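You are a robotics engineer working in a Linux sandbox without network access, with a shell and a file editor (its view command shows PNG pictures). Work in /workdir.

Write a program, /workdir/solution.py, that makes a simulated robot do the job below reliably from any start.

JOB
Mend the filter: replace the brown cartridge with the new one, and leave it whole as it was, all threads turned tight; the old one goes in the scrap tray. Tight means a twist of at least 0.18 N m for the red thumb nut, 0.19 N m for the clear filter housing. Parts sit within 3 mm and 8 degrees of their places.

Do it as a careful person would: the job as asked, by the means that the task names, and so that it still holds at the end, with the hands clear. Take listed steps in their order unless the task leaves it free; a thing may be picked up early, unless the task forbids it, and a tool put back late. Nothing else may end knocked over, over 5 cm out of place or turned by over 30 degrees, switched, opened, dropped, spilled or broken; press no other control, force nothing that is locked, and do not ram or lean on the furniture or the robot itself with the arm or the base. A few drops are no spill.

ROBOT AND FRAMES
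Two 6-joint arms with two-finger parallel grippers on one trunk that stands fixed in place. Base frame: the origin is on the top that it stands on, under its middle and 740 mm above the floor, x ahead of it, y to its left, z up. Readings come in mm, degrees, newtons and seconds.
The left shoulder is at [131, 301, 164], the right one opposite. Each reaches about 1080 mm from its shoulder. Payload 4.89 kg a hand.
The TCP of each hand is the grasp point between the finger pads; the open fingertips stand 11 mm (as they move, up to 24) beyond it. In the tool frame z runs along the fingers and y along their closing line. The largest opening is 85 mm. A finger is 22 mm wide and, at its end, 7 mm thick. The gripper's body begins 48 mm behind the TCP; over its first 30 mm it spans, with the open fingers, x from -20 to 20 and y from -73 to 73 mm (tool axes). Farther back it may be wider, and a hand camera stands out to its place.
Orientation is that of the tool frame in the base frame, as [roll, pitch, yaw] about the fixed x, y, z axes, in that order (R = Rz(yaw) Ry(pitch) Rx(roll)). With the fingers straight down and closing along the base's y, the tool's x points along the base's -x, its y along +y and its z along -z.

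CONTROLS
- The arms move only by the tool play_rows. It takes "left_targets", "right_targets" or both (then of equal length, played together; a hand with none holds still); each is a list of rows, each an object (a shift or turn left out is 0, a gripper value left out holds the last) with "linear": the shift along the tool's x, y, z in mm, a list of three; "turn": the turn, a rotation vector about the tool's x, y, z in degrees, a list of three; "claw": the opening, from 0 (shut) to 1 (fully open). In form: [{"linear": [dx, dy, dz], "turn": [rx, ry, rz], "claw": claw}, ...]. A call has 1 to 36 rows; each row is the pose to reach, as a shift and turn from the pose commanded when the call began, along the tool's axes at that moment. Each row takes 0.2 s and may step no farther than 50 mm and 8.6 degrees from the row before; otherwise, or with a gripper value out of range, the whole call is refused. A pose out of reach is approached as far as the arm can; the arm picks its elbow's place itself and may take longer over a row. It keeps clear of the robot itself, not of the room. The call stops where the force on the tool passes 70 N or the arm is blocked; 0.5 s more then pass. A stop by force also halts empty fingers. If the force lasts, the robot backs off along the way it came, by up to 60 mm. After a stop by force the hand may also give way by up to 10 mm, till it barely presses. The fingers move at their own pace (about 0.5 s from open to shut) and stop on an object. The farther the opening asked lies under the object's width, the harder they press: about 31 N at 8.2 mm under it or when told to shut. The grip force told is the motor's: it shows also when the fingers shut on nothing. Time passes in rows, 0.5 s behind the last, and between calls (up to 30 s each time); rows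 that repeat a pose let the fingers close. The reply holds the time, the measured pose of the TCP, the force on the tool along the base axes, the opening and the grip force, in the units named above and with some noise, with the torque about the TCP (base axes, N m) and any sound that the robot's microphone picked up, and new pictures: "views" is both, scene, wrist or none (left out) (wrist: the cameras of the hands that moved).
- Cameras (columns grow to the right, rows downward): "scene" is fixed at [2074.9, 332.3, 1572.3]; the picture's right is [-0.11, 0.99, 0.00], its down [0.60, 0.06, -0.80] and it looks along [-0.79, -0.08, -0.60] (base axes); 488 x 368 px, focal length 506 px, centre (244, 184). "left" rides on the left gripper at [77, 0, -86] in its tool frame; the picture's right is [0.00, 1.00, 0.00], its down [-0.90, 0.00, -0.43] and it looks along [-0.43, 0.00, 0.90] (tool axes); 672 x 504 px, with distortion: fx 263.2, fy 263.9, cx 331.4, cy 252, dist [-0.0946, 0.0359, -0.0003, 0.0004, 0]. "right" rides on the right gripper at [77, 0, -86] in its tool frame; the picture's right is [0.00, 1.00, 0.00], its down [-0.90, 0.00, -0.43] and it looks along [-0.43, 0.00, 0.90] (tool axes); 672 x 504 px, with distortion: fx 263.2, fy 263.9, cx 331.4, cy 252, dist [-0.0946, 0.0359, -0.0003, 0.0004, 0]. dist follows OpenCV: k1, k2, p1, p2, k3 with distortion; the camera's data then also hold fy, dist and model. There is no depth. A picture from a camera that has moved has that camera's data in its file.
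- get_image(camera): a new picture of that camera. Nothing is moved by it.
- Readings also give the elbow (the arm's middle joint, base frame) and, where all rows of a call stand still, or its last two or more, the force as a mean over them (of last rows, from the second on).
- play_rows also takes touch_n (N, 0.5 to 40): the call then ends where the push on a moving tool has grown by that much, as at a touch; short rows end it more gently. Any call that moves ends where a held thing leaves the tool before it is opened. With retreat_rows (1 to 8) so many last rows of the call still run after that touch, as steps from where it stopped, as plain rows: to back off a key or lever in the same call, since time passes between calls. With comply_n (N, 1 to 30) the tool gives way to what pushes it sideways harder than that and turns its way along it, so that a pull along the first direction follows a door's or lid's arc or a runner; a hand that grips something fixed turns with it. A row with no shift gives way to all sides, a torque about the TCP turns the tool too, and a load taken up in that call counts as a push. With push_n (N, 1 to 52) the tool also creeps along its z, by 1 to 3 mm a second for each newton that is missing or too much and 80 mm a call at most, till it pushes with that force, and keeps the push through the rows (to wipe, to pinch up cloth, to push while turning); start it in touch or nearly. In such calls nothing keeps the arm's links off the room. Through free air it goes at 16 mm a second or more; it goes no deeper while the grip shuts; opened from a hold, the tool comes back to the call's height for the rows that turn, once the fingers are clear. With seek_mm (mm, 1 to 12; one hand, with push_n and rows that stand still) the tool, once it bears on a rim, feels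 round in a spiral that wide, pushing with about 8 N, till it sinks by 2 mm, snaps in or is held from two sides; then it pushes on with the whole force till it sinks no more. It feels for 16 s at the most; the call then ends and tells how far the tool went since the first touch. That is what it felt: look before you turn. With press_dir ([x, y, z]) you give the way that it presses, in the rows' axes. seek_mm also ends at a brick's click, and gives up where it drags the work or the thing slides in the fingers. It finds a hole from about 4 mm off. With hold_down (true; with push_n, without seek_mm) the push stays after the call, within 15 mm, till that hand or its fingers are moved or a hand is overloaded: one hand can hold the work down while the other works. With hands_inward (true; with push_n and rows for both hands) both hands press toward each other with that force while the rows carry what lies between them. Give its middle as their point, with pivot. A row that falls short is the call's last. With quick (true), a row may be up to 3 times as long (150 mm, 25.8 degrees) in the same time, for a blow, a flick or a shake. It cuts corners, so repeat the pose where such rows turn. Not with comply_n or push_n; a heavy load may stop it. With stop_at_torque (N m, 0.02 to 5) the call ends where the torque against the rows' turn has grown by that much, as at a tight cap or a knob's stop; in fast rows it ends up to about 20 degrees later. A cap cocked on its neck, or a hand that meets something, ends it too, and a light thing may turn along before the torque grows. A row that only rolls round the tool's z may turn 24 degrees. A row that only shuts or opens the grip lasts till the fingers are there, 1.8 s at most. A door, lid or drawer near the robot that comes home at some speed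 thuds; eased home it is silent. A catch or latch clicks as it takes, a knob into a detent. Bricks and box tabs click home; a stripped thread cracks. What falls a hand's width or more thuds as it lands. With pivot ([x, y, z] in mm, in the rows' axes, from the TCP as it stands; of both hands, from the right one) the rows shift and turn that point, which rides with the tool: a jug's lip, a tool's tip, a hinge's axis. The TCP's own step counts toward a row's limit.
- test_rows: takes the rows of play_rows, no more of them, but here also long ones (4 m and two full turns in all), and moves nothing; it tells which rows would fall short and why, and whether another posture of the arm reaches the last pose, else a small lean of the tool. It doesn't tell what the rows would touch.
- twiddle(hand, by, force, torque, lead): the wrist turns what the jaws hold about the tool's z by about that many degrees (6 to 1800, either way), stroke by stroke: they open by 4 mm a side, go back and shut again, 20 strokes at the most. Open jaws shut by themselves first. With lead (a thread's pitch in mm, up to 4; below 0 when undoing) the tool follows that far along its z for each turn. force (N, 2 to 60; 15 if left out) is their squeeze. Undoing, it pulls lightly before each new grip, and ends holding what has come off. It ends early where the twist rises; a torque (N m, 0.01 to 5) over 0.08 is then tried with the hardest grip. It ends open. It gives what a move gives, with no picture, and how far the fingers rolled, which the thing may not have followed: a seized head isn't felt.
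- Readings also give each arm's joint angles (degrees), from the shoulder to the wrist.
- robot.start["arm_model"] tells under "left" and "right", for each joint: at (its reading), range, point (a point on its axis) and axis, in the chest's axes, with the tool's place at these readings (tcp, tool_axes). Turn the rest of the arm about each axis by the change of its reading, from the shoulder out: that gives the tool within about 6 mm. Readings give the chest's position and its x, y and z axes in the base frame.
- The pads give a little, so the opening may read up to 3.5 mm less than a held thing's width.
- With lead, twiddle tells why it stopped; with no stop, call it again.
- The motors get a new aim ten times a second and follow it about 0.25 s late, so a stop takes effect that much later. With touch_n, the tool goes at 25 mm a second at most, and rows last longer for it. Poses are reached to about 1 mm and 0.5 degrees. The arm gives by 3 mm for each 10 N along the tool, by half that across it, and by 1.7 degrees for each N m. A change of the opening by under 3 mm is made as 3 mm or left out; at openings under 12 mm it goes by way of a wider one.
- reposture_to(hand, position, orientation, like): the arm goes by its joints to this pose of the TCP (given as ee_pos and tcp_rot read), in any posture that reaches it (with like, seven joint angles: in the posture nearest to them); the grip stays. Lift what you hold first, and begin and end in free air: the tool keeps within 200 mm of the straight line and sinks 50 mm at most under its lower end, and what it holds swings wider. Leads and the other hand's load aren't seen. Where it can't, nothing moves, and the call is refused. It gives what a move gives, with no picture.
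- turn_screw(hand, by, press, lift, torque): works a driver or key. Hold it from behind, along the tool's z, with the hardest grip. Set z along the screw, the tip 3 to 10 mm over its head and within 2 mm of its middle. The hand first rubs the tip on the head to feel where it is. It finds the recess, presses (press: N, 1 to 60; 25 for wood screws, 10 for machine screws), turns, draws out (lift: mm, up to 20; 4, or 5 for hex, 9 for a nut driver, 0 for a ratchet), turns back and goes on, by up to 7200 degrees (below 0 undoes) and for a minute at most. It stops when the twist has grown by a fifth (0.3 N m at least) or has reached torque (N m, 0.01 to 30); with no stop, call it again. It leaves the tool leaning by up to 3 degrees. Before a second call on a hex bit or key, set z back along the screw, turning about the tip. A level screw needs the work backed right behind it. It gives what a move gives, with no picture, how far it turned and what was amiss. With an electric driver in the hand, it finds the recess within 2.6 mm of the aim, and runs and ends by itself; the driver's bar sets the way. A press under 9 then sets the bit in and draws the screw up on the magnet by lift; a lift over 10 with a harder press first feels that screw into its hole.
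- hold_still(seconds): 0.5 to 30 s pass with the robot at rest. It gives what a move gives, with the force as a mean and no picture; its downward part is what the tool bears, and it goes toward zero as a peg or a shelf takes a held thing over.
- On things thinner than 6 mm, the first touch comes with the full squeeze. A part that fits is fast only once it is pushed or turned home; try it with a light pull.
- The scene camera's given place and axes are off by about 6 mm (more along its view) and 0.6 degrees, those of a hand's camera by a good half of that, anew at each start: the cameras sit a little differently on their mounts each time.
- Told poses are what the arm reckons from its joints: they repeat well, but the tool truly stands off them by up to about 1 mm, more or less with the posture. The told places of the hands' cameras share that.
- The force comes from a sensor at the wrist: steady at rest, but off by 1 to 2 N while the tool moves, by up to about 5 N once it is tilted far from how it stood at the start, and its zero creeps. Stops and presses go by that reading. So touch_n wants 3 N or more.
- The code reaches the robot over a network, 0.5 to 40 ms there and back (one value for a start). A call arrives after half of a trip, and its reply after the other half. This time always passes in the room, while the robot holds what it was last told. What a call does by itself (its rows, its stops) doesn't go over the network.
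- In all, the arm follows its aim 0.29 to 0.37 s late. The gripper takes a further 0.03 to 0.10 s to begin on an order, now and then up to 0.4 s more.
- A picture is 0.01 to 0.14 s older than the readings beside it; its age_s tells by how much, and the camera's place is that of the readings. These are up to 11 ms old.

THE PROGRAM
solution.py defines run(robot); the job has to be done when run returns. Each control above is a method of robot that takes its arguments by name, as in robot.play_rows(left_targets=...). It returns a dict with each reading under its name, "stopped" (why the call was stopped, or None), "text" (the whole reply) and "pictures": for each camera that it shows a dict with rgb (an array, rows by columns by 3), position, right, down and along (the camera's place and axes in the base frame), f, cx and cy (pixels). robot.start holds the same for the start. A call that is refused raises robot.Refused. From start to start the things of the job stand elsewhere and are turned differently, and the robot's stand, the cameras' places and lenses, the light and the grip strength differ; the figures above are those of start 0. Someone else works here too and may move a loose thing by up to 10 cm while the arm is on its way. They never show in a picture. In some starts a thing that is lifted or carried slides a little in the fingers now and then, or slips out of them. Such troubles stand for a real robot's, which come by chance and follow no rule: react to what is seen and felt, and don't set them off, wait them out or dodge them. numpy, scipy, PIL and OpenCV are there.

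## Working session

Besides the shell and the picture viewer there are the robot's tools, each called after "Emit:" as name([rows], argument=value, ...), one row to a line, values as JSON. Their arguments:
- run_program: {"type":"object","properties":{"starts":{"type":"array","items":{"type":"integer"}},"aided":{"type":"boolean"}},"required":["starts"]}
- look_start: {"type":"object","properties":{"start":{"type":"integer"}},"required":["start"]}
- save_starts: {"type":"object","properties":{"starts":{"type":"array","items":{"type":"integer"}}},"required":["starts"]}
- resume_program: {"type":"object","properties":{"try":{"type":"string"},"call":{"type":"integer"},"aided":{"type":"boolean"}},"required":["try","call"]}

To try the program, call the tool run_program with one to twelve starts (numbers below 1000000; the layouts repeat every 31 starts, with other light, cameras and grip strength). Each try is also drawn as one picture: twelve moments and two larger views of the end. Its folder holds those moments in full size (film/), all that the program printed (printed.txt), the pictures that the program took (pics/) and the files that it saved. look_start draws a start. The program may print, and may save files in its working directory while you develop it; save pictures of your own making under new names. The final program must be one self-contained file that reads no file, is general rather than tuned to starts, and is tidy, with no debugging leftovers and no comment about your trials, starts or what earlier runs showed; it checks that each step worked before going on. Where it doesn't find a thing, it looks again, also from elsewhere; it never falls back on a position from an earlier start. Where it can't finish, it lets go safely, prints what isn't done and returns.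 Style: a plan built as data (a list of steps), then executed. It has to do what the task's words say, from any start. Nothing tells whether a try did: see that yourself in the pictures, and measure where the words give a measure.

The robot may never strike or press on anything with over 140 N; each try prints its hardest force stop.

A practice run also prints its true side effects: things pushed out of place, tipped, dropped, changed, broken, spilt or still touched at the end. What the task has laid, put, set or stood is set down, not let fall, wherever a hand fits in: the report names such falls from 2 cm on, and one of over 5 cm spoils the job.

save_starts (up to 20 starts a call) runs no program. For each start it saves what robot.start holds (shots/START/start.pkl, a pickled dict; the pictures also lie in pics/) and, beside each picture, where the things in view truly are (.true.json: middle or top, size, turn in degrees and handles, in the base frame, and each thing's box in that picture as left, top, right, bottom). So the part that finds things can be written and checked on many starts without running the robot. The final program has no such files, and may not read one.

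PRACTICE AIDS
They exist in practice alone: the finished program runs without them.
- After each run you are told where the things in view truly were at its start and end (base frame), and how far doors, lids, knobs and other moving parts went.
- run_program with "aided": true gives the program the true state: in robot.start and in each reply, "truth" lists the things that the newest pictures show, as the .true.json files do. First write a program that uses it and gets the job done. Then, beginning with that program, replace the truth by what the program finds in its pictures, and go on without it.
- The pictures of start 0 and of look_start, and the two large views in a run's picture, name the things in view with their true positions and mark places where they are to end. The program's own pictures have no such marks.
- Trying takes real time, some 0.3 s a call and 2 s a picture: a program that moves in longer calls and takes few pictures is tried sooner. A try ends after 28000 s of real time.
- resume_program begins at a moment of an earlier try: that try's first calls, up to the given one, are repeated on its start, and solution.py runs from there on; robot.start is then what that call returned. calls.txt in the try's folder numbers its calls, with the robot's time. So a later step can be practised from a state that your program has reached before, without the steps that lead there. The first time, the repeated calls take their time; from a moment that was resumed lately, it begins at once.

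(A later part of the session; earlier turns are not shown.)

```bash
cd /workdir; cat src/a_geom.py src/b1_view.py src/c_room.py
```

```text
# --------------------------------------------------------------------------- geometry

UP = np.array([0.0, 0.0, 1.0])


def unit(v):
    v = np.asarray(v, float)
    return v / np.maximum(np.linalg.norm(v, axis=-1, keepdims=True), 1e-9)


def heading(deg):
    return np.array([math.cos(math.radians(deg)), math.sin(math.radians(deg)), 0.0])


def wrap(deg):
    return (deg + 180.0) % 360.0 - 180.0


def at(xy, z):
    return np.array([xy[0], xy[1], z], float)


def apart(a, b):
    return math.hypot(a[0] - b[0], a[1] - b[1])


def tool_axes(yaw, tilt):
    """Tool frame(s): the camera's side faces `yaw`, the fingers lean by `tilt` toward it."""
    yaw, tilt = np.broadcast_arrays(np.radians(yaw), np.radians(tilt))
    c, s, ct, st = np.cos(yaw), np.sin(yaw), np.cos(tilt), np.sin(tilt)
    return np.stack([np.stack([c * ct, s * ct, st], -1), np.stack([s, -c, 0 * c], -1),
                     np.stack([c * st, s * st, -ct], -1)], -1)


def pose(point, yaw, tilt=0.0, held=(0.0, 0.0, 0.0)):
    """The pose [x, y, z, yaw, tilt] that brings the tool's point `held` to `point`."""
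    return np.r_[np.asarray(point, float) - tool_axes(yaw, tilt) @ np.asarray(held, float), yaw, tilt]


def raised(p, dz):
    return p + [0.0, 0.0, dz, 0.0, 0.0]


def between(a, b, mm, deg):
    """Poses from a to b, both included, in steps of at most `mm` and `deg`."""
    d = b - a
    n = max(1, math.ceil(np.linalg.norm(d[:3]) / mm), math.ceil(math.hypot(d[3], d[4]) / deg))
    return a + np.linspace(0, 1, n + 1)[:, None] * d


def fingertip(gap):
    """How far the fingertips stand beyond the TCP at this opening."""
    return math.sqrt(57.15 ** 2 - (gap / 2 - 4.6) ** 2) - 32.8
# --------------------------------------------------------------------------- pictures

class View:
    """A hand's picture. `eye` is the camera's told place on the tool, `mount` its shift and turn (rad) from there."""

    def __init__(self, picture, tcp, axes, gap, eye, mount):
        self.rgb, self.tcp, self.tool, self.gap = picture["rgb"], tcp, axes, gap
        self.told = tcp + axes @ eye, np.stack([picture[k] for k in ("right", "down", "along")], 1)
        self.lens = np.array([[picture["f"], 0, picture["cx"]], [0, picture["fy"], picture["cy"]], [0, 0, 1.0]])
        self.dist = np.array(picture["dist"], float)
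        self.colour = cv2.GaussianBlur(self.rgb.astype(np.float32), (0, 0), 0.7)
        self.remount(mount)
        self.clear = np.pad(np.ones(np.subtract(self.rgb.shape[:2], 8), np.float32), 4)
        self.hide_hand()
        spread, top = np.ptp(self.colour, axis=2), self.colour.max(2)
        grey = self.colour[(spread < 0.3 * top) & (top > 50) & (top < 240)]
        cast = np.median(grey / grey.mean(1, keepdims=True), 0) if len(grey) else np.ones(3, np.float32)
        self.hsv = cv2.cvtColor(self.colour / cast, cv2.COLOR_RGB2HSV)

    def remount(self, mount):
        self.eye = self.told[0] + self.told[1] @ mount[:3]
        self.axes = self.told[1] @ Rotation.from_rotvec(mount[3:]).as_matrix()

    def pixels(self, points):
        c = (np.asarray(points, float) - self.eye) @ self.axes
        depth = np.maximum(c[..., 2], 1e-3)
        x, y = np.clip(c[..., 0] / depth, -9, 9), np.clip(c[..., 1] / depth, -9, 9)
        k1, k2, p1, p2, k3 = self.dist
        r = x * x + y * y
        x, y = x * k + 2 * p1 * x * y + p2 * (r + 2 * x * x), y * k + p1 * (r + 2 * y * y) + 2 * p2 * x * y
        return np.stack([self.lens[0, 0] * x + self.lens[0, 2], self.lens[1, 1] * y + self.lens[1, 2]], -1)

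    def rays(self, pixels):
        flat = cv2.undistortPointsIter(np.asarray(pixels, float).reshape(-1, 1, 2), self.lens, self.dist, None, None,
                                       (cv2.TERM_CRITERIA_COUNT, 20, 0)).reshape(-1, 2)
        return unit(np.c_[flat, np.ones(len(flat))] @ self.axes.T)

    def on_level(self, pixels, z):
        rays = self.rays(pixels)
        return self.eye + rays * ((z - self.eye[2]) / np.minimum(rays[:, 2:], -1e-3))

    @staticmethod
    def sample(pixels, image):
        shape = pixels.shape[:-1]
        uv = pixels.reshape(len(pixels), -1, 2).astype(np.float32)
        out = cv2.remap(image, uv[..., 0], uv[..., 1], cv2.INTER_LINEAR, borderMode=cv2.BORDER_REPLICATE)
        return out.reshape(shape + out.shape[2:])

    def shows(self, points):
        """Which points lie in the picture and are not hidden by the hand itself."""
        return self.sample(self.pixels(points), self.clear) > 0.99

    def hide(self, points):
        """Take the pixels behind a convex body out of use."""
        hull = cv2.convexHull(np.clip(self.pixels(points), -3000, 3000).astype(np.int32))
        cv2.fillConvexPoly(self.clear, hull, 0.0)

    def hide_hand(self):
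        tip, y = fingertip(self.gap), self.gap / 2
        boxes = [([-20, -75, -70], [20, 75, -46])]
        for s in (-1, 1):
            for half, y0, y1, z0, z1 in ((11, y, y + 8, tip - 38, tip), (11, y + 6, y + 14, tip - 38, tip - 5),
                                         (20, y - 5, y + 36, -50, tip - 36), (20, 8, 78, -70, tip - 52)):
                boxes.append(([-half, min(s * y0, s * y1), z0], [half, max(s * y0, s * y1), z1]))
        for low, high in boxes:
            corners = np.array(list(itertools.product(*np.linspace(np.subtract(low, 1.5), np.add(high, 1.5), 3).T)))
            self.hide(self.tcp + corners @ self.tool.T)

    def hide_part(self, part, foot):
        self.hide(np.array([foot + (part.radius + 3) * heading(a) + z * UP
                            for a in range(0, 360, 20) for z in (0, part.height)]))

    def likeness(self, colour):
        """How well each pixel fits a named colour, from 0 to 1."""
        hue, saturation, value = np.moveaxis(self.hsv, -1, 0)
        ramp = lambda x, a, b: np.clip((x - a) / (b - a), 0, 1)
        if colour == "white":
            return ramp(saturation, 0.3, 0.2) * ramp(value, 60, 90)
        if colour == "black":
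            return ramp(saturation * value, 35, 20) * ramp(value, 115, 85)
        middle, spread, least = {"blue": (217, 20, 0.5), "red": (358, 14, 0.5), "teal": (175, 20, 0.4),
                                 "brown": (28, 12, 0.35)}[colour]
        return (ramp(np.abs(wrap(hue - middle)), spread + 8, spread) * ramp(saturation, least - 0.12, least)
                * ramp(value, 15, 30))


def textured_points(views):
    """Points in space, from corners that are followed through pictures taken a short way apart."""
    greys = [cv2.cvtColor(v.rgb, cv2.COLOR_RGB2GRAY) for v in views]
    corners = cv2.goodFeaturesToTrack(greys[0], 2500, 0.004, 3)
    if corners is None:
        return np.zeros((0, 3))
    tracks, good = [corners[:, 0]], True
    for view, grey in zip(views[1:], greys[1:]):
        best, least = np.zeros_like(tracks[0]), np.full(len(corners), np.inf)
        for level in (0, 130, 240):
            guess = view.pixels(views[0].on_level(tracks[0], level)).astype(np.float32).reshape(-1, 1, 2)
            found, ok, error = cv2.calcOpticalFlowPyrLK(greys[0], grey, corners, guess, winSize=(11, 11), maxLevel=2,
                                                        flags=cv2.OPTFLOW_USE_INITIAL_FLOW)
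            error = np.where(ok[:, 0] > 0, error[:, 0], np.inf)
            best[error < least], least = found[error < least, 0], np.minimum(error, least)
        tracks.append(best)
        good &= least < 25
    across = [np.eye(3) - r[:, :, None] * r[:, None] for r in (v.rays(t) for v, t in zip(views, tracks))]
    points = np.linalg.solve(sum(across) + 1e-9 * np.eye(3), sum(a @ v.eye for a, v in zip(across, views))[..., None])[..., 0]
    for view, track in zip(views, tracks):
        good &= (np.linalg.norm(view.pixels(points) - track, axis=1) < 0.6) & view.shows(points)
    return points[good]
# --------------------------------------------------------------------------- room to move

def post(xy, radius, z0, z1):
    """Solids are functions that give the distance from points to their surface."""
    def distance(p):
        a = np.hypot(p[..., 0] - xy[0], p[..., 1] - xy[1]) - radius
        b = np.abs(p[..., 2] - (z0 + z1) / 2) - (z1 - z0) / 2
        return np.hypot(np.maximum(a, 0), np.maximum(b, 0)) + np.minimum(np.maximum(a, b), 0)
    return distance


def block(middle, axes, half):
    def distance(p):
        q = np.abs((p - middle) @ axes) - half
        return np.linalg.norm(np.maximum(q, 0), axis=-1) + np.minimum(q.max(-1), 0)
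    return distance


def bar(a, b, radius):
    a, d = np.asarray(a, float), np.asarray(b, float) - a

    def distance(p):
        t = np.clip(((p - a) * d).sum(-1) / (d * d).sum(-1), 0, 1)
        return np.linalg.norm(p - a - t[..., None] * d, axis=-1) - radius
    return distance


def flat_axes(yaw):
    return np.stack([heading(yaw), heading(yaw + 90), UP], 1)


SHY = 25.0                           # how far the robot keeps its links from each other
TRUNK = [post((0, 0), 50, 0, 100), block(np.array([-10.0, 0, 98]), np.eye(3), np.array([93, 30, 15])),
         bar((0, 0, 112), (-170, 0, 900), 22)]


def hand_balls(gap):
    """The hand as balls [x, y, z, radius] in the tool's frame."""
    tip, y = fingertip(gap), gap / 2
    balls = [(0, 0, -110, 40), (0, 0, -150, 40), (0, 0, -195, 42), (80, 0, -93, 22), (55, 0, -108, 14),
             (-42, 0, -90, 22), (-42, 0, -108, 20), (0, 0, -68, 22)]
    for s in (-1, 1):
        balls += [(x, s * (y + 6), tip - z, 7) for x in (-5, 5) for z in (7, 19, 31)]
        balls += [(0, s * (y + 15), tip - 49, 18), (0, s * (y / 2 + 35), (tip - 49 - 72) / 2, 19),
                  (0, s * 55, -72, 19), (0, s * 24, -68, 22)]
    return np.array(balls, float)


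def load_balls(part, held):
    """A held part as balls in the tool's frame."""
    balls = [((part.radius - 5) * heading(a) + 6 * UP, 7) for a in range(0, 360, 30)] + [(7 * UP, 8)]
    balls += [(h * UP, part.radius + 2) for h in np.arange(part.radius, part.face, 22)]
    return np.array([np.r_[held + point @ tool_axes(0, part.tilt), radius] for point, radius in balls])


class Linkage:
    """One arm's joints, worked out for many poses at once."""

    def __init__(self, start, side):
        model = start["arm_model"][side]
        point = np.array(model["point"]) + start["chest position"]
        self.base, self.sense = point[0], 1.0 if side == "right" else -1.0
        self.range = np.array(model["range"])
        across, radial = unit(point[1] - point[0]), np.array(model["axis"][5])
        tcp, finger = np.array(model["tcp"]) + start["chest position"], np.array(model["tool_axes"])[:, 2]
        in_plane = lambda v: np.linalg.norm(v - across * (v @ across))
        self.shoulder, self.offset = (point[1] - point[0]) @ across, (point[5] - point[0]) @ across
        self.wrist_width = (point[5] - point[4]) @ across
        self.upper, self.fore = in_plane(point[3] - point[1]), in_plane(point[4] - point[3])
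        self.wrist, self.tool = abs((tcp - point[5]) @ radial), (tcp - point[5]) @ finger

    def solve(self, poses):
        """For each pose: whether it is in reach, the last joint's angle, and the links as (from, to, radius)."""
        axes = tool_axes(poses[:, 3], poses[:, 4])
        x, z = axes[:, :, 0], axes[:, :, 2]
        wrist = poses[:, :3] - self.tool * z
        d = wrist - self.base
        out = np.sqrt(np.maximum(d[:, 0] ** 2 + d[:, 1] ** 2 - self.offset ** 2, 1.0))
        swing = np.arctan2(d[:, 1], d[:, 0]) - self.sense * np.arctan2(self.offset, out)
        u = np.stack([np.cos(swing), np.sin(swing), 0 * swing], 1)
        n = self.sense * np.cross(UP, u)
        link = -self.sense * unit(np.cross(n, z))
        knee = wrist - self.wrist * link
        r, h = ((knee - self.base) * u).sum(1), knee[:, 2] - self.base[2]
        span = np.hypot(r, h)
        cosine = lambda a, b, c: np.arccos(np.clip((a * a + b * b - c * c) / (2 * a * b), -1, 1))
        bend = 180 - np.degrees(cosine(self.upper, self.fore, span))
        rise = np.arctan2(h, r) + cosine(self.upper, span, self.fore)
        roll = self.sense * np.degrees(np.arctan2((np.cross(-link, x) * z).sum(1), -(link * x).sum(1)))
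        ok = ((bend > 25) & (bend < self.range[3, 1] - 8) & (out > 150) & (np.abs((n * z).sum(1)) < 0.85)
              & (np.abs(roll) < self.range[6, 1] - 8) & (np.abs(wrap(np.degrees(swing))) < self.range[0, 1] - 10))
        base = np.broadcast_to(self.base, u.shape)
        elbow = base + self.upper * (np.cos(rise)[:, None] * u + np.sin(rise)[:, None] * UP)
        fore = self.offset - self.wrist_width
        links = [(base * [1, 1, 0], base, 68), (base, base + (self.shoulder + 8) * n, 64),
                 (base + self.shoulder * n, elbow + self.shoulder * n, 48),
                 (elbow + (self.shoulder + 8) * n, elbow + fore * n, 64),
                 (elbow + fore * n, knee - self.wrist_width * n, 42),
                 (knee - (self.wrist_width + 12) * n, knee, 42), (knee - 12 * link, wrist, 42),
                 (wrist - 12 * z, wrist + 45 * z, 42)]
        return ok, roll, links

    def swing(self, p):
        """The direction that the arm points in at this pose."""
        d = p[:3] - self.tool * tool_axes(p[3], p[4])[:, 2] - self.base
        return math.degrees(math.atan2(d[1], d[0]) - self.sense * math.asin(self.offset / math.hypot(d[0], d[1])))

    def wrist_at(self, swing, out, z):
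        return at(self.base + out * heading(swing) + self.offset * heading(swing + 90 * self.sense), z)

    def solids(self, p):
        """The arm and its hand at one pose."""
        links = self.solve(p[None])[2]
        axes = tool_axes(p[3], p[4])
        hand = [(p[:3] + axes @ a, p[:3] + axes @ b, radius) for a, b, radius in
                (([0, 0, 0], [0, 0, -200], 45), ([0, -35, -40], [0, 35, -40], 48), ([-40, 0, -95], [80, 0, -95], 28))]
        return [bar(a, b, radius + SHY) for a, b, radius in [(a[0], b[0], r) for a, b, r in links] + hand]

    def room(self, poses, solids, balls):
        """The least distance, for each pose, from the arm and the given balls to the solids and the arm itself."""
        ok, _, links = self.solve(poses)
        hand = poses[:, None, :3] + balls[:, :3] @ tool_axes(poses[:, 3], poses[:, 4]).transpose(0, 2, 1)
        points, radii = [hand], [balls[:, 3]]
        for (a, b, radius), count in zip(links[1:], (3, 12, 3, 12, 4, 3, 2)):
            points.append(a[:, None] + np.linspace(0, 1, count)[:, None] * (b - a)[:, None])
            radii.append(np.full(count, radius))
        points, radii = np.concatenate(points, 1), np.concatenate(radii)
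        least = np.full(len(poses), 999.0)
        for solid in solids:
            least = np.minimum(least, (solid(points) - radii).min(1))
        for a, b, radius in links[:5]:
            least = np.minimum(least, (bar(a[:, None], b[:, None], radius + 0.8 * SHY)(hand) - balls[:, 3]).min(1))
        return np.where(ok, least, -999.0)
```

```bash
cd /workdir; cat src/b2_find.py; cat dev/topple.py dev/stub_topple.py dev/rec.py
```

```text
# --------------------------------------------------------------------------- finding things

class Leaflet:
    """The leaning board of instructions. `front` is the middle of its lower edge, `axes` its flat frame."""

    def __init__(self, front, yaw, half, sure):
        self.front, self.axes, self.half, self.sure = front, flat_axes(yaw), half, sure
        lean = math.radians(LEAFLET_LEAN)
        self.slope = self.axes @ np.array([[1, 0, 0], [0, math.sin(lean), -math.cos(lean)],
                                           [0, math.cos(lean), math.sin(lean)]])
        self.length = LEAFLET[2] / math.cos(lean)

    def solids(self):
        return [block(self.front + self.slope[:, 1] * self.length / 2, self.slope, [self.half, self.length / 2, 6]),
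                block(self.front + self.axes[:, 1] * LEAFLET[1] / 2, self.axes, [self.half, LEAFLET[1] / 2, 4])]

    def hides(self, eye, points):
        a, b = (eye - self.front) @ self.slope, (points - self.front) @ self.slope
        share = a[2] / np.where(np.abs(a[2] - b[..., 2]) < 1e-6, 1e-6, a[2] - b[..., 2])
        hit = a + share[..., None] * (b - a)
        return ((share > 0) & (share < 1.02) & (np.abs(hit[..., 0]) < self.half)
                & (hit[..., 1] > 0) & (hit[..., 1] < self.length))


def find_leaflet(points):
    """The board as a leaning plane through the points of its print, or None. An end not seen is taken as far out."""
    points = np.reshape(points, (-1, 3))
    points = points[(points[:, 2] > 40) & (points[:, 2] < LEAFLET[2] + 10) & (np.abs(points[:, :2]).max(1) < 1200)]
    points = points[np.unique(points // 30, axis=0, return_index=True)[1]]
    if len(points) < 14:
        return None
    slant = math.tan(math.radians(LEAFLET_LEAN))
    depth = lambda yaw: points @ heading(yaw + 90) - slant * points[:, 2]
    votes = [np.convolve(np.histogram(depth(yaw), np.arange(-2000, 2000, 4.0))[0], [1, 2, 2, 2, 1], "same")
             for yaw in range(360)]
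    yaw, slot = np.unravel_index(np.argmax(votes), np.shape(votes))
    yaw, back = least_squares(lambda p: depth(p[0]) - p[1], [yaw, slot * 4.0 - 1998], loss="cauchy", f_scale=4).x
    along = np.sort(points[np.abs(depth(yaw) - back) < 10] @ heading(yaw))
    first = np.argmax(np.searchsorted(along, along + LEAFLET[0]) - np.arange(len(along)))
    along = along[first:np.searchsorted(along, along[first] + LEAFLET[0])]
    if len(along) < 14:
        return None
    low, high = along[1], along[-2]
    front = back * heading(yaw + 90) + (low + high) / 2 * heading(yaw)
    return Leaflet(front, yaw, LEAFLET[0] - (high - low) / 2, len(along) > 40 and high - low > 0.85 * LEAFLET[0])


def level_grid(middle, span, step, z):
    ticks = np.arange(-(span // step), span // step + 1) * step
    x, y = np.meshgrid(middle[0] + ticks, middle[1] + ticks)
    return np.stack([x, y, np.full_like(x, z)], -1)


def edge_field(image):
    """Each pixel's edge direction as a doubled angle (cos, sin), of length near 1 on clear edges."""
    gx, gy = (cv2.Sobel(np.log(image + 12), cv2.CV_32F, *d, scale=1 / 8) for d in ((1, 0), (0, 1)))
    power = (gx * gx + gy * gy).sum(2) + 0.03 ** 2
    return (gx * gx - gy * gy).sum(2) / power, (2 * gx * gy).sum(2) / power


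def evidence(view, part, grid, leaflet):
    """For each point of a level grid, how well the picture shows the part's face centred there (up to 1)."""
    step, pixels = grid[0, 1, 0] - grid[0, 0, 0], view.pixels(grid)
    seen = view.sample(pixels, view.clear) > 0.99
    if leaflet:
        seen &= ~leaflet.hides(view.eye, grid)
    image = view.sample(pixels, view.colour)
    x, y = np.moveaxis(level_grid((0, 0), part.radius + 12, step, 0)[..., :2], -1, 0)
    r, double = np.hypot(x, y), 2 * np.arctan2(y, x)
    mean = lambda values, weights, turn=1: cv2.filter2D((values * seen).astype(np.float32), -1,
                                                        (weights * turn / weights.sum()).astype(np.float32))
    cos, sin = edge_field(image)

    def ring(radius):
        band = np.exp(-0.5 * ((r - radius) / (0.6 * step)) ** 2)
        return np.maximum(mean(cos, band, np.cos(double)) + mean(sin, band, np.sin(double)), 0)

    face = (r > part.bore + 2) & (r < part.radius - 2)
    fits = view.sample(pixels, view.likeness(part.colour))
    score = mean(fits, face) ** 2 * ring(part.radius)
    if part.colour == "white":
        grey = image.mean(2)
        dark = 1 - mean(grey, r < part.bore - 2) / (mean(grey, face) + 1)
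        return np.sqrt(score) * ring(part.bore - 0.5) * np.clip(dark / 0.3, 0, 1)
    if part.colour == "black":
        return np.sqrt(score * ring(part.bore))
    return score * (1 - mean(fits, (r > part.radius + 6) & (r < part.radius + 12)))


def candidates(views, part, middle, span, foot, leaflet, step):
    """Places where the part may stand, the likeliest first, each with its evidence."""
    grid = level_grid(middle, span + part.radius + 12, step, foot + part.face)
    reach = np.ones((3, 3), np.uint8) if len(views) == 1 else np.ones((5, 5), np.uint8)
    total = sum(np.maximum(cv2.dilate(e, reach) * 0.9 + e * 0.1 - 0.15, 0)
                for e in (evidence(v, part, grid, leaflet) for v in views))
    distance = lambda xy: np.hypot(grid[..., 0] - xy[0], grid[..., 1] - xy[1])
    total[distance(middle) > span] = 0
    found = []
    while total.max() > 0.1 and len(found) < 4:
        best = np.unravel_index(total.argmax(), total.shape)
        found.append((at(grid[best], foot), float(total[best])))
        total[distance(grid[best]) < 30] = 0
    return found


def side_evidence(view, part, middles, yaw, edges, fits):
    """For each of `middles`, how well the picture's edges and colours show the part on its side, top toward `yaw`."""
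    axis, eye = heading(yaw), view.eye - middles
    toward, half, score = unit(eye - np.outer(eye @ axis, axis)), part.height / 2, np.zeros(len(middles))

    def skin(chosen, z, radius, degrees, side=1):
        near, around = toward[chosen, None], np.radians(degrees)[..., None]
        return (middles[chosen, None] + np.reshape(z, (-1, 1)) * axis
                + radius * (np.cos(around) * near * side + np.sin(around) * np.cross(axis, near)))

    colour = view.sample(view.pixels(skin(slice(None), half - 10, part.width / 2, [-45, 0, 45])), fits).mean(1)
    chosen = colour > 0.5
    if chosen.any():
        flanks = [skin(chosen, np.linspace(0.12, 0.88, 7) * part.face - half, min(part.radius, HOUSING_TUBE / 2), a)
                  for a in (-90, 90)]
        ends = [skin(chosen, z, radius, np.linspace(-60, 60, 7), np.sign(z * (z - eye[chosen] @ axis))[:, None, None])
                for z, radius in ((-half, part.radius), (half, part.width / 2))]
        pixels = view.pixels(np.stack(flanks + ends, 1))
        x, y = np.moveaxis(unit(np.gradient(pixels, axis=2)), -1, 0)
        sides = (view.sample(pixels, edges) * np.stack([y * y - x * x, -2 * x * y], -1)).sum(-1).mean(-1)
        score[chosen] = (sides.mean(1) + sides.min(1)) / 2
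    return score


def fallen(view, part, middles):
    """Where among `middles` the part may lie on its side, the likeliest first: (evidence, middle, yaw)."""
    fits, found = view.likeness(part.colour) * view.clear, []
    edges = np.stack(edge_field(view.colour), -1) * view.clear[..., None]
    blurred, step = 1.4 * cv2.GaussianBlur(edges, (0, 0), 1.5), 10 if part.bore else 4
    yaws = np.arange(0, 180 if part.bore else 360, step)
    scores = np.array([side_evidence(view, part, middles, yaw, blurred, fits) for yaw in yaws])
    while scores.max() > 0.2 and len(found) < 6:
        turn, spot = np.unravel_index(scores.argmax(), scores.shape)
        near = level_grid(middles[spot], 4, 1, middles[spot, 2]).reshape(-1, 3)
        tries = [(side_evidence(view, part, near, yaw, edges, fits), yaw) for yaw in yaws[turn] + step * np.linspace(-1, 1, 9)]
        score, yaw = max(tries, key=lambda t: t[0].max())
        found.append((score.max(), near[score.argmax()], yaw))
        scores[np.ix_(np.abs(wrap(yaws - yaw)) < 30, np.linalg.norm(middles - middles[spot], axis=1) < 15)] = 0
    return sorted(found, key=lambda f: -f[0])


def outline(part, eye):
    """Points on the part's round edges that are seen from `eye`, their tangents, and which are on the bore.

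    All is in the part's own frame.
    """
    out = np.array([heading(a) for a in range(0, 360, 4)])
    facing = out @ eye > part.radius
    points = out * part.radius + np.where(facing, part.wall, part.face)[:, None] * UP
    if part.bore:
        rim = out[facing & (part.face > 20)]
        points = np.r_[points, np.r_[rim * part.radius, out[::3] * part.bore] + part.face * UP]
        out = np.r_[out, rim, out[::3]]
    else:
        knob = out * (part.width / 2 - 0.5) + part.height * UP
        passing = lambda p, z: np.hypot(*(p + (eye - p) * (z - p[:, 2:]) / (eye[2] - p[:, 2:]))[:, :2].T)
        free = np.r_[passing(points, part.height) > part.width / 2 + 3, passing(knob, part.face) > part.radius + 2]
        points, out = np.r_[points, knob][free], np.r_[out, out][free]
    return points, np.cross(UP, out), np.hypot(points[:, 0], points[:, 1]) < part.radius / 2


def trace(view, part, foot, reach):
    """Look for the part's edges up to `reach` mm beside where they are expected.

    Gives a function that tells by how many mm a part at some place, its bore wider by some mm, misses them.
    """
    points, tangents, inner = outline(part, view.eye - foot)
    pixels = view.pixels(foot + points)
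    along = unit(view.pixels(foot + points + tangents) - pixels)
    normals = np.c_[along[:, 1], -along[:, 0]]
    scale = np.linalg.norm(view.eye - foot - part.face * UP) / view.lens[0, 0]
    offsets = np.linspace(-1, 1, 61) * (reach / scale + 3)
    line = pixels[:, None] + offsets[:, None] * normals[:, None]
    profile = sum(view.sample(line + k * along[:, None], view.colour) for k in (-1, 0, 1)) / 3
    step = offsets[1] - offsets[0]
    slope = np.linalg.norm(gaussian_filter1d(profile, 0.4 / step, axis=1, order=1, mode="nearest"), axis=2) / step
    contrast = 100 * slope / (gaussian_filter1d(profile.mean(2), 2 / step, axis=1, mode="nearest") + 12)
    peak = np.arange(len(line)), np.argmax(contrast * np.exp(-0.5 * (offsets / (reach / scale)) ** 2), 1)
    strength, beside = contrast[peak], offsets[peak[1]]
    for _ in range(3):
        ridge = np.maximum(slope - 0.5 * slope[peak][:, None], 0) * (np.abs(offsets - beside[:, None]) < 1.8)
        beside = (ridge @ offsets) / (ridge.sum(1) + 1e-9)
    edges = pixels + beside[:, None] * normals
    free = view.sample(edges + 2 * normals, view.clear) * view.sample(edges - 2 * normals, view.clear) > 0.99
    keep = free & (strength > 3) & (strength > 0.3 * contrast.max(1))
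    weight = np.minimum(strength / 15, 1) * scale
    widen = np.cross(tangents, UP) * inner[:, None]

    def misses(place, wider):
        return (((view.pixels(place + points + wider * widen) - edges) * normals).sum(1) * weight)[keep]
    return misses


def measure(view, part, foot, slack):
    """Refine where the upright part is, within `slack` mm along x, y, z; tell the share of edges that agree."""
    shift = np.zeros(4)
    place = lambda p: foot + p[:3] * slack
    for reach in (4.0, 2.0, 1.2, 1.2):
        misses = trace(view, part, place(shift), reach)
        shift = least_squares(lambda p: np.r_[misses(place(p), p[3]), 0.8 * p], shift, loss="cauchy",
                              f_scale=reach / 4, bounds=([-1, -1, -1, -5], [1, 1, 1, 5])).x
    agree = np.abs(misses(place(shift), shift[3])) < 0.6
    return place(shift), agree.sum() / len(outline(part, view.eye - foot)[0])


def measure_roughly(view, part, foot):
    """As measure, for a part that may be a centimetre higher or lower than `foot` or, less likely, beside it."""
    best = measure(view, part, foot, (1.5, 1.5, 4))
    tries = [(z * UP, (1.5, 1.5, 4)) for z in (-5, 5, -10)] + [(6 * heading(a), (6, 6, 3)) for a in (0, 90, 180, 270)]
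    for shift, slack in tries:
        other = measure(view, part, foot + shift, slack)
        best = other if other[1] > best[1] + 0.1 else best
    return best


def colour_fit(view, part, foot):
    """How well what the picture shows of the part's face fits its colour, from 0 to 1."""
    points = np.array([foot + part.face * UP + 0.8 * part.radius * heading(a) for a in range(0, 360, 10)])
    shown = view.shows(points)
    return (view.sample(view.pixels(points), view.likeness(part.colour)) * shown).sum() / max(shown.sum(), 1)


def calibrate(sightings, axis):
    """From pictures (view, part) of parts that are screwed on: the filter's axis, the camera's mount, the mean miss."""
    fit, scale = np.r_[axis[:2], np.zeros(6)], np.array([3, 3, 3, 0.006, 0.006, 0.006])
    places = []
    for view, part in sightings:
        found = candidates([view], part, axis, 25, part.seat, None, 1.0) or [(at(axis, part.seat), 0)]
        places.append(measure(view, part, found[0][0], (8, 8, 6))[0])
    for _ in range(3):
        traces = [trace(view, part, place, 1.5) for (view, part), place in zip(sightings, places)]

        def misses(p):
            for view, _ in sightings:
                view.remount(p[2:] * scale)
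            return np.concatenate([t(at(p, part.seat), 0) for t, (_, part) in zip(traces, sightings)] + [1.5 * p[2:]])
        fit = least_squares(misses, fit, loss="soft_l1", f_scale=0.25).x
        miss = np.abs(misses(fit)).mean()
        places = [at(fit, part.seat) for _, part in sightings]
    return at(fit, 0), fit[2:] * scale, miss


def find_turn(views, axis):
    """How the filter's base is turned: by its straight edges, and the blue inlet on its back."""
    grid = level_grid(axis, 110, 1.5, PLATE[2])
    fields = []
    for view in views:
        pixels = view.pixels(grid)
        fields.append(np.stack(edge_field(view.sample(pixels, view.colour)), -1) * view.shows(grid)[..., None])
    field, blue = sum(fields), [v.likeness("blue") for v in views]
    share = np.linspace(-0.85, 0.85, 30)
    sides = [np.c_[share * PLATE[0], np.full(30, s * PLATE[1]), 0 * share] for s in (-1, 1)]
    ends = [np.c_[np.full(30, s * PLATE[0]), share * PLATE[1], 0 * share] for s in (-1, 1)]

    def straightness(yaw):
        def along(edge):
            beside = [(edge * k) @ flat_axes(yaw).T + at(axis, 0) for k in np.linspace(0.9, 1.1, 11)]
            return View.sample((np.array(beside) - grid[0, 0])[..., :2] / 1.5, field).mean(1) @ heading(2 * yaw)[:2]
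        return sum((-along(e)).max() for e in sides) + sum(along(e).max() for e in ends)

    def inlet(yaw):
        points = at(axis, 0) + level_grid(INLET, 8, 2, INLET[2]) @ flat_axes(yaw).T
        return sum((v.sample(v.pixels(points), b) * v.shows(points)).mean() for v, b in zip(views, blue))

    yaw = max(range(0, 180, 2), key=straightness)
    return max((yaw, yaw + 180), key=inlet)


def find_tray(views, middle, span, leaflet):
    """The red tray's middle and turn, or None. Where it stands, both the table's level and its rim's look red."""
    step = 3.0 if span < 200 else 5.0
    grid = level_grid(middle, span + 110, step, 3)
    red, seen = 0, 0
    for view in views:
        levels, fits = (grid, grid + (TRAY[2] - 5) * UP), view.likeness("red")
        shown = view.shows(levels[0]) & view.shows(levels[1])
        if leaflet:
            shown &= ~leaflet.hides(view.eye, grid)
        red, seen = red + np.minimum(*(view.sample(view.pixels(g), fits) for g in levels)) * shown, seen + shown
    red, seen = np.minimum(red / np.maximum(0.7 * seen, 0.7), 1).astype(np.float32), np.minimum(seen, 1).astype(np.float32)
    far = np.hypot(grid[..., 0] - middle[0], grid[..., 1] - middle[1])
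    best = (0.12 if span < 200 else 0.22, None)
    for yaw in range(0, 180, 5):
        x, y = np.moveaxis(np.abs(level_grid((0, 0), 125, step, 0) @ flat_axes(yaw))[..., :2], -1, 0)
        beyond = np.maximum(x - TRAY[0], y - TRAY[1])
        inside, around = (beyond < 0).astype(np.float32), ((beyond > 0) & (beyond < 25)).astype(np.float32)
        score = (cv2.filter2D(1.5 * red - 0.5 * seen, -1, inside) - cv2.filter2D(red, -1, around)) / inside.sum()
        score = np.where(far > span, 0, score - 0.02 * far / span)
        if score.max() > best[0]:
            best = score.max(), (at(grid.reshape(-1, 3)[score.argmax()], 0), yaw)
    return best[1]
"""dev: tip each part out of the fingers once, over the place where it was to be set down"""
import sol, numpy as np
from sol import *
def install():
    done=set(); sd=Job.set_down
    def set_down(self,foot):
        part,arm=self.part,self.arm
        if part in done: return sd(self,foot)
        done.add(part); dice=np.random.default_rng(int(abs(arm.tcp[0]*1000)))
        if part is OLD: self.go_over(self.scene.spot(arm.linkage,self.others(),part,part,[]))
        d=dice.uniform(22,30) if part is HOUSING else dice.uniform(50,65) if part.height>20 else dice.uniform(0,25)
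        up=0 if part.height>20 else 90
        goals=[arm.told+[0,0,up,0,s*d] for s in ((-1,) if part.tilt else (1,-1))]
        print('    TOPPLE',part.name,d,self.go(goals))
        arm.fingers(OPEN); arm.rest(); arm.fingers(0)
        raise Trouble('tipped out on purpose')
    Job.set_down=set_down
    P=sol.PLAN; i=[p[0] for p in P].index('put the new cartridge on')
    P[:]=P[:4]+[('new aside',Job.move,NEW,Job.aside)]+P[4:i]+P[-1:]
import sys; sys.path[:0]=['/workdir','/workdir/dev']
import rec, topple
def run(robot): topple.install(); rec.logged(robot)
"""dev: record every picture with tool pose and truth; trace the job's calls"""
import pickle, sol, numpy as np, functools, time
N=[0]; TAG=['']; JOB=[None]; TRUE={}; HANDLED=set()
np.set_printoptions(precision=1,suppress=True,linewidth=200)
NAMES={'clear housing':'clear filter housing','red thumb nut':'red thumb nut','teal disc':'teal pressure disc','carbon block':'black carbon block','blue spacer':'blue spacer ring','brown cartridge':'brown cartridge','new cartridge':'new cartridge'}
def short(x):
    if isinstance(x,sol.Part): return x.name.split()[-1] if 'cartr' not in x.name else x.name.split()[0]
    if isinstance(x,np.ndarray): return str(x) if x.size<8 else 'arr'
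    if isinstance(x,(float,np.floating)): return '%.2f'%x
    if isinstance(x,(list,tuple)): return '('+','.join(short(y) for y in x[:4])+')'
    if isinstance(x,sol.View): return 'v%d'%x.n
    if callable(x): return getattr(x,'__name__','f')
    if isinstance(x,(sol.Job,sol.Arm,sol.Scene,sol.Linkage,sol.Leaflet)): return ''
    return str(x)
def true(part):
    t=TRUE.get(NAMES[part.name]); 
    return t and (t['centre'],t['tilt'],t['yaw'])
def install(rows=True):
    def look(self):
        rep=self.robot.get_image(camera=self.side); P=rep['pictures'][self.side]
        N[0]+=1; J=JOB[0]
        pickle.dump(dict(P,tcp=self.tcp,R=self.axes,gap=self.gap,side=self.side,mount=self.mount,eye=self.eye,told=self.told,truth=rep.get('truth'),load=J and J.loaded and J.part.name,held=J and J.held),open('v%03d%s.pkl'%(N[0],TAG[0]),'wb'))
        v=sol.View(P,self.tcp,self.axes,self.gap,self.eye,self.mount); v.n=N[0]; v.truth=rep.get('truth')
        for t in v.truth or []:
            o=TRUE.get(t['name']); key='centre' if 'centre' in t else 'top'
            if o and key in o and key in t and t['name'] not in HANDLED and np.linalg.norm(np.subtract(o[key],t[key]))>8: print('      moved',t['name'],o[key],'->',t[key],'tilt',t.get('tilt'),'v%d'%N[0])
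            TRUE[t['name']]=t; HANDLED.discard(t['name']) if not (J and J.loaded and NAMES[J.part.name]==t['name']) else 0
        return v
    sol.Arm.look=look
    read=sol.Arm.read
    def rd(self,rep):
        read(self,rep); self.t=rep.get('t'); self.sq=rep[self.side+'_grasp_force']
        i=rep['text'].lower().find('sound') if rep.get('text') else -1
        if i>=0 or 'heard' in (rep.get('text') or ''): print('      SOUND',self.t,rep['text'][max(i-20,0):i+120].replace('\n',' '))
    sol.Arm.read=rd
    play=sol.Arm.play
    def pl(self,poses,gap=None,**o):
        if JOB[0] and JOB[0].loaded: HANDLED.add(NAMES[JOB[0].part.name])
        try: r=play(self,poses,gap,**o)
        except sol.Trouble:
            print('        . t%.0f'%self.t,poses[-1],'at',self.tcp,'gap %.1f'%self.gap,'SLIP',self.stopped); raise
        if rows: print('        . t%.0f'%self.t,poses[-1],'at',self.tcp,'f',self.force,'tz %.2f gap %.1f sq %.0f'%(self.twist,self.gap,self.sq),*[f'{k[:5]}={v}' for k,v in o.items()],'' if r else 'STOP '+str(self.stopped)[:70])
        return r
    sol.Arm.play=pl
    init=sol.Job.__init__
    def ini(self,robot): init(self,robot); JOB[0]=self
    sol.Job.__init__=ini
    def wrap(owner,name,ind='  '):
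        f=getattr(owner,name)
        @functools.wraps(f)
        def g(*a,**k):
            t0=time.process_time()
            try: r=f(*a,**k)
            except sol.Trouble as e: print(ind+name,'!!',e); raise
            P=[x for x in a if isinstance(x,sol.Part)]
            print(ind+name,*[short(x) for x in a if short(x)],'->',short(r),'[%.0fs]'%(time.process_time()-t0) if time.process_time()-t0>3 else '',*(['TRUE',true(P[0])] if P and TRUE and owner is sol else []))
            return r
        setattr(owner,name,g)
    for n in ('calibrate','find_turn','arrange'): wrap(sol,n,'    ')
    wrap(sol.Scene,'spot','    '); wrap(sol.Job,'lower','    ')
    def tf(p):
        t=true(p); return t and (np.subtract(t[0],[0,0,p.height/2]),t[1])
    wrap(sol.Scene,'rise_on_rod','    ')
    for n in ('spy','spy_lying'):
        def mk(f,n):
            def g(self,view,part,*a):
                old=self.place.get(part); r=f(self,view,part,*a); t=tf(part); new=self.place.get(part)
                if part is JOB[0].part or (r and (old is None or sol.apart(old,new)>6)): print('    '+n,short(view),short(part),r,new,self.lying.get(part,''),'TRUE',t)
                return r
            return g
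        setattr(sol.Scene,n,mk(getattr(sol.Scene,n),n))
    st=sol.Scene.spy_tray
    def tr(self,view,*a):
        r=st(self,view,*a); t=TRUE.get('filter scrap'); print('    tray',short(view),r,self.tray,'TRUE',t and (t['top'],t['yaw'])); return r
    sol.Scene.spy_tray=tr
    mr=sol.measure_roughly
    def m(view,part,foot):
        r=mr(view,part,foot); print('    rough',short(view),short(part),'shift',(r[0]-foot),'agree %.2f'%r[1],'foot',r[0],'TRUE',tf(part)); return r
    sol.measure_roughly=m
    ol=sol.Job.over_lying
    def o2(self,foot):
        r=ol(self,foot); g=self.grip; print('    over_lying',foot,'grip %.0f w %.0f tilt %.0f r %.0f'%(g.grip,g.width,g.tilt,g.radius),self.arm.told,'->',r); return r
    sol.Job.over_lying=o2
    fl=sol.fallen
    def f2(*a):
        r=fl(*a); print('      fallen',*['%.2f %s %.0f;'%(a,b,c) for a,b,c in r[:3]]); return r
    sol.fallen=f2
    ml=sol.Job.scan
    def sc(self,*a):
        ml(self,*a); L=self.scene.leaflet; t=TRUE.get('leaflet'); print('    leaflet',L and (L.front+96.5*L.axes[:,1],'%.0f'%np.degrees(np.arctan2(*L.axes[1::-1,0])),'%.0f'%L.half,bool(L.sure)),'TRUE',t and (t['centre'],t['yaw']))
    sol.Job.scan=sc
    gf=sol.Job.go_over
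    def go(self,foot):
        r=self.rooms(foot); gf(self,foot); print('    over',foot,'tilt',self.grip.tilt,'yaw %.0f'%self.arm.told[3],'room %.0f of %.0f'%(r[round(self.arm.told[3]/10)%36],r.max()))
    sol.Job.go_over=go
def logged(robot,rows=True):
    """run with all the detail in log.txt; print only a short summary"""
    import sys, io, traceback
    out=sys.stdout; log=open('log.txt','w',buffering=1); sys.stdout=log
    try: install(rows); sol.run(robot)
    except Exception: traceback.print_exc(file=log)
    finally: sys.stdout=out; log.close()
    L=open('log.txt').read().splitlines()
    for l in [l for l in L if l.startswith(('Trouble','Stopped','Traceback')) or 'SLIP' in l or ' moved ' in l if 'on purpose' not in l and 'moved' not in l][:8]+L[-1:]: print(l.strip()[:130])
def load(f,mount=None):
    P=pickle.load(open(f,'rb')); v=sol.View(P,P['tcp'],P['R'],P['gap'],P.get('eye',np.array([77,0,-86.])),P['mount'] if mount is None else mount); v.truth=P['truth']; v.side=P['side']; v.name=f; v.P=P; return v
def load_png(f,gap=85.,mount=np.zeros(6)):
    """a View from a run's own picture (no truth)"""
    import json, cv2, os
    P=json.load(open(f[:-3]+'json')); P['rgb']=cv2.cvtColor(cv2.imread(f),cv2.COLOR_BGR2RGB); side=f[:-4].split('_')[-1]
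    A=np.stack([P[k] for k in('right','down','along')],1); a=np.radians(25.3); T=np.array([[0,1,0],[-np.cos(a),0,-np.sin(a)],[-np.sin(a),0,np.cos(a)]]).T
    R=A@T.T; eye=np.array([77,0,-86.]); v=sol.View(P,np.array(P['position'])-R@eye,R,gap,eye,mount); v.name=f; v.n=int(os.path.basename(f)[:3]); v.side=side; return v
```

```bash
cd /workdir; for s in 248 249 251 252 253 257 259 264 269 277; do echo "== $s"; grep -E "^    leaflet" runs/022_start$s/log.txt | tail -3 | cut -c1-160; done
```

```text
== 248
    leaflet None TRUE None
    leaflet (array([-212.5,   68. ,    0. ]), '40', '238', False) TRUE None
    leaflet (array([-227.6,   64.1,    0. ]), '37', '219', True) TRUE None
== 249
    leaflet (array([-312. ,  -64.9,    0. ]), '44', '216', False) TRUE None
    leaflet (array([-312. ,  -64.9,    0. ]), '44', '216', False) TRUE None
    leaflet (array([-309.5,  -61.7,    0. ]), '43', '212', True) TRUE None
== 251
    leaflet (array([-211.9,   83.5,    0. ]), '40', '216', True) TRUE None
    leaflet (array([-211.8,   83.5,    0. ]), '40', '216', True) TRUE None
    leaflet (array([-197.4,   93.7,    0. ]), '40', '218', True) TRUE None
== 252
    leaflet (array([481.1, 235.6,   0. ]), '-85', '224', True) TRUE ([478.0, 237.0, 133.0], -85.0)
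    leaflet (array([482. , 235.7,   0. ]), '-85', '223', True) TRUE ([478.0, 237.0, 133.0], -85.0)
    leaflet (array([481.9, 235.7,   0. ]), '-85', '223', True) TRUE ([478.0, 237.0, 133.0], -85.0)
== 253
    leaflet (array([-317.4, -203.4,    0. ]), '64', '296', False) TRUE None
    leaflet (array([-317.3, -203.4,    0. ]), '63', '296', False) TRUE None
    leaflet (array([-290.8, -142.7,    0. ]), '65', '230', True) TRUE None
== 257
    leaflet (array([-152.3,   95.1,    0. ]), '43', '299', False) TRUE None
    leaflet (array([-152.3,   95.1,    0. ]), '43', '299', False) TRUE None
    leaflet (array([-177.2,   70.2,    0. ]), '44', '227', True) TRUE None
== 259
    leaflet (array([470.3, 228.6,   0. ]), '-98', '224', True) TRUE None
    leaflet (array([470.8, 228.6,   0. ]), '-98', '224', True) TRUE None
    leaflet (array([470.7, 228.6,   0. ]), '-98', '224', True) TRUE None
== 264
    leaflet (array([-209.2,   74.7,    0. ]), '29', '375', False) TRUE None
    leaflet (array([-206.3,   69.5,    0. ]), '37', '358', False) TRUE None
    leaflet (array([-351.5,  -22.3,    0. ]), '32', '222', True) TRUE None
== 269
    leaflet None TRUE None
    leaflet None TRUE None
    leaflet (array([-237.6,   57.1,    0. ]), '34', '221', True) TRUE None
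== 277
    leaflet (array([468. , 334.4,   0. ]), '-82', '226', True) TRUE ([463.0, 327.0, 133.0], -82.0)
    leaflet (array([468.2, 334.4,   0. ]), '-82', '226', True) TRUE ([463.0, 327.0, 133.0], -82.0)
    leaflet (array([468.2, 334.4,   0. ]), '-82', '226', True) TRUE ([463.0, 327.0, 133.0], -82.0)
```

```bash
cd /workdir; for s in 264 252 277 259; do echo "== $s"; grep -B7 -m2 "did not close on the clear" runs/022_start$s/log.txt | cut -c1-200; done
```

```text
== 264
        . t328 [ 312.4 -108.6  142.2  -32.   -30. ] at [ 311.7 -108.9  142.3] f [ 0.1  2.8 -1.2] tz 0.16 gap 76.5 sq 0 
      fallen 0.74 [294.4 -98.   31.7] 330; 0.36 [ 303.4 -108.    31.7] 329; 0.36 [279.4 -90.   31.7] 159;
    spy_lying v36 housing True [294.4 -98.    0. ] 330.0 TRUE (array([ 295. , -101. ,  -47.5]), 90)
    over_lying [295.4 -98.    0. ] grip 95 w 60 tilt 60 r 32 [ 312.1 -108.7  142.3  -32.   -30.1] -> [ 311.7 -108.    41.2  -30.   -30. ]
        . t331 [ 311.7 -108.    98.2  -30.   -30. ] at [ 311.6 -108.4   98.3] f [ 0.3  2.7 -0.6] tz 0.17 gap 76.5 sq 0 
        . t335 [ 311.7 -108.    41.2  -30.   -30. ] at [ 311.5 -108.    40.9] f [ 0.4  2.1 -0.1] tz 0.13 gap 76.5 sq 0 touch=6 
        . t337 [ 311.7 -108.    41.2  -30.   -30. ] at [ 311.5 -108.1   41.1] f [ 0.6  1.9 -0.1] tz 0.13 gap 64.0 sq 34 
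Trouble: the fingers did not close on the clear housing.
--
        . t350 [ 315.7 -105.9  142.2  -31.   -30. ] at [ 315.8 -106.1  142.1] f [ 0.2  2.5 -1.1] tz 0.14 gap 76.5 sq 0 
      fallen 0.69 [295.6 -94.6  31.7] 329; 0.41 [ 306.6 -101.6   31.7] 329; 0.39 [278.6 -83.6  31.7] 147;
    spy_lying v38 housing True [295.6 -94.6   0. ] 329.0 TRUE (array([297. , -96. , -47.5]), 90)
    over_lying [298.6 -95.6   0. ] grip 95 w 60 tilt 60 r 32 [ 315.8 -106.   142.2  -30.9  -30. ] -> [ 312.7 -104.9   41.2  -31.   -30. ]
        . t353 [ 312.7 -104.9   98.2  -31.   -30. ] at [ 313.2 -104.7   98.1] f [ 0.9  2.2 -0.3] tz 0.17 gap 76.5 sq 0 
        . t356 [ 312.7 -104.9   41.2  -31.   -30. ] at [ 313.  -104.7   41.3] f [ 0.3  1.8 -0.8] tz 0.13 gap 76.5 sq 0 touch=6 
        . t358 [ 312.7 -104.9   41.2  -31.   -30. ] at [ 312.8 -104.8   41.4] f [0.5 2.2 0.1] tz 0.12 gap 64.5 sq 34 
Trouble: the fingers did not close on the clear housing.
== 252
        . t240 [136.3 140.3 168.3   2.  -15. ] at [136.3 140.4 168.1] f [-1.2  0.1  0.7] tz 0.02 gap 76.4 sq 0 
      fallen 0.84 [142.9 138.6  31.7] 0; 0.48 [121.9 143.6  31.7] 181; 0.32 [125.9 140.6  31.7] 4;
    spy_lying v28 housing True [142.9 138.6   0. ] 0.0 TRUE (array([230. ,   0. ,  26.5]), 0)
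    over_lying [143.9 140.6   0. ] grip 70 w 60 tilt 75 r 32 [136.3 140.4 168.2   2.  -15.1] -> [135.2 138.6  42.3  -0.  -15. ]
        . t242 [135.2 138.6  99.3  -0.  -15. ] at [134.9 139.2  99.1] f [-1.   0.1 -0.2] tz 0.00 gap 76.4 sq 0 
        . t246 [135.2 138.6  42.3  -0.  -15. ] at [135.1 138.3  42.9] f [-0.6  0.   0.6] tz 0.03 gap 76.4 sq 0 touch=6 
        . t248 [135.2 138.6  42.3  -0.  -15. ] at [135.2 138.3  43. ] f [-0.6  0.1  1.1] tz -0.01 gap 64.8 sq 35 
Trouble: the fingers did not close on the clear housing.
--
        . t261 [136.8 144.2 168.3   1.  -15. ] at [136.7 143.8 168.4] f [-0.6  0.4  0.6] tz 0.04 gap 76.4 sq 0 
      fallen 0.85 [142.5 145.3  31.7] 1; 0.44 [123.5 145.3  31.7] 181; 0.36 [124.5 139.3  31.7] 357;
    spy_lying v30 housing True [142.5 145.3   0. ] 1.0 TRUE (array([230. ,   0. ,  26.5]), 0)
    over_lying [144.5 144.3   0. ] grip 70 w 60 tilt 75 r 32 [136.8 144.  168.4   1.  -15. ] -> [134.8 145.2  42.3   1.  -15. ]
        . t264 [134.8 145.2  99.3   1.  -15. ] at [135.  145.8  99. ] f [-1.2  0.4  0.8] tz 0.03 gap 76.4 sq 0 
        . t268 [134.8 145.2  42.3   1.  -15. ] at [135.2 145.4  42.3] f [-1.1  0.   1. ] tz 0.00 gap 76.4 sq 0 touch=6 
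        . t269 [134.8 145.2  42.3   1.  -15. ] at [135.1 145.5  42.2] f [-1.2 -0.1  1. ] tz 0.02 gap 63.6 sq 35 
Trouble: the fingers did not close on the clear housing.
== 277
      fallen 0.42 [103.3 141.3  31.7] 180; 0.33 [129.3 143.3  31.7] 0; 0.29 [111.3 138.3  31.7] 352;
    spy_lying v28 housing False [130.3 140.3   0. ] 3.0 TRUE (array([131. , 141. , -47.5]), 90)
    spy v28 housing False [130.3 140.3   0. ] 3.0 TRUE (array([131. , 141. , -47.5]), 90)
    over_lying [130.3 140.3   0. ] grip 70 w 60 tilt 60 r 32 [125.1 140.  167.3   2.9 -30.1] -> [125.3 140.   41.2   3.  -30. ]
        . t238 [125.3 140.   98.2   3.  -30. ] at [125.  140.   98.3] f [1.6 0.  1.6] tz 0.06 gap 76.0 sq 0 
        . t241 [125.3 140.   41.2   3.  -30. ] at [125.7 139.9  40.8] f [ 1.4 -0.1  1.6] tz 0.05 gap 76.0 sq 0 touch=6 
        . t243 [125.3 140.   41.2   3.  -30. ] at [125.8 140.   41. ] f [ 1.3 -0.3  1.9] tz 0.02 gap 65.0 sq 30 
Trouble: the fingers did not close on the clear housing.
--
      fallen 0.40 [102.1 134.9  31.7] 182; 0.32 [129.1 138.9  31.7] 1; 0.29 [102.1 109.9  31.7] 150;
    spy_lying v30 housing False [131.1 137.9   0. ] 2.0 TRUE (array([131. , 137. , -47.5]), 90)
    spy v30 housing False [131.1 137.9   0. ] 2.0 TRUE (array([131. , 137. , -47.5]), 90)
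    over_lying [131.1 137.9   0. ] grip 70 w 60 tilt 60 r 32 [126.2 137.8 167.1   2.  -30. ] -> [126.1 137.7  41.2   2.  -30. ]
        . t260 [126.1 137.7  98.2   2.  -30. ] at [126.4 137.9  98.4] f [ 1.3 -0.5  2.1] tz 0.03 gap 76.0 sq 0 
        . t264 [126.1 137.7  41.2   2.  -30. ] at [126.8 138.7  41.5] f [ 1.  -0.2  1.9] tz 0.04 gap 76.0 sq 0 touch=6 
        . t265 [126.1 137.7  41.2   2.  -30. ] at [126.8 138.6  41.6] f [ 1.3 -0.1  2. ] tz 0.06 gap 64.2 sq 30 
Trouble: the fingers did not close on the clear housing.
== 259
        . t262 [-24.2 217.7 142.2 130.  -30. ] at [-24.7 217.4 142.2] f [0.  1.9 2.3] tz -0.09 gap 76.5 sq 0 
      fallen 0.68 [ -8.3 201.4  31.7] 128; 0.59 [  6.7 186.4  31.7] 312; 0.36 [-14.3 211.4  31.7] 125;
    spy_lying v28 housing True [ -8.3 201.4   0. ] 128.0 TRUE (array([130. , 100. ,  26.5]), 0)
    over_lying [-11.3 202.4   0. ] grip 95 w 60 tilt 60 r 32 [-24.4 217.6 142.2 130.1 -30.1] -> [-20.6 217.2  41.2 128.  -30. ]
        . t265 [-20.6 217.2  98.2 128.  -30. ] at [-20.5 217.3  98.3] f [-0.1  1.8  2.1] tz -0.04 gap 76.5 sq 0 
        . t269 [-20.6 217.2  41.2 128.  -30. ] at [-20.6 217.5  41.2] f [-0.3  2.   2.1] tz -0.08 gap 76.5 sq 0 touch=6 
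        . t271 [-20.6 217.2  41.2 128.  -30. ] at [-20.6 217.6  41.5] f [-0.2  1.8  2.5] tz -0.08 gap 64.0 sq 31 
Trouble: the fingers did not close on the clear housing.
--
        . t284 [-18.2 220.1 142.2 129.  -30. ] at [-17.9 220.5 142.2] f [0.  1.8 2.1] tz -0.05 gap 76.0 sq 0 
      fallen 0.67 [ -4.6 202.6  31.7] 127; 0.55 [  7.4 187.6  31.7] 309; 0.37 [-11.6 214.6  31.7] 123;
    spy_lying v30 housing True [ -4.6 202.6   0. ] 127.0 TRUE (array([130. , 100. ,  26.5]), 0)
    over_lying [ -5.6 204.6   0. ] grip 95 w 60 tilt 60 r 32 [-18.1 220.3 142.2 128.9 -29.9] -> [-16.6 218.6  41.2 127.  -30. ]
        . t288 [-16.6 218.6  98.2 127.  -30. ] at [-15.8 218.5  98.3] f [-0.1  2.4  2.2] tz -0.09 gap 76.0 sq 0 
        . t291 [-16.6 218.6  41.2 127.  -30. ] at [-16.7 218.7  41.7] f [-0.2  1.7  2.1] tz -0.05 gap 76.0 sq 0 touch=6 
        . t293 [-16.6 218.6  41.2 127.  -30. ] at [-16.7 218.9  41.9] f [-0.3  1.9  2.4] tz -0.06 gap 65.2 sq 31 
Trouble: the fingers did not close on the clear housing.
```

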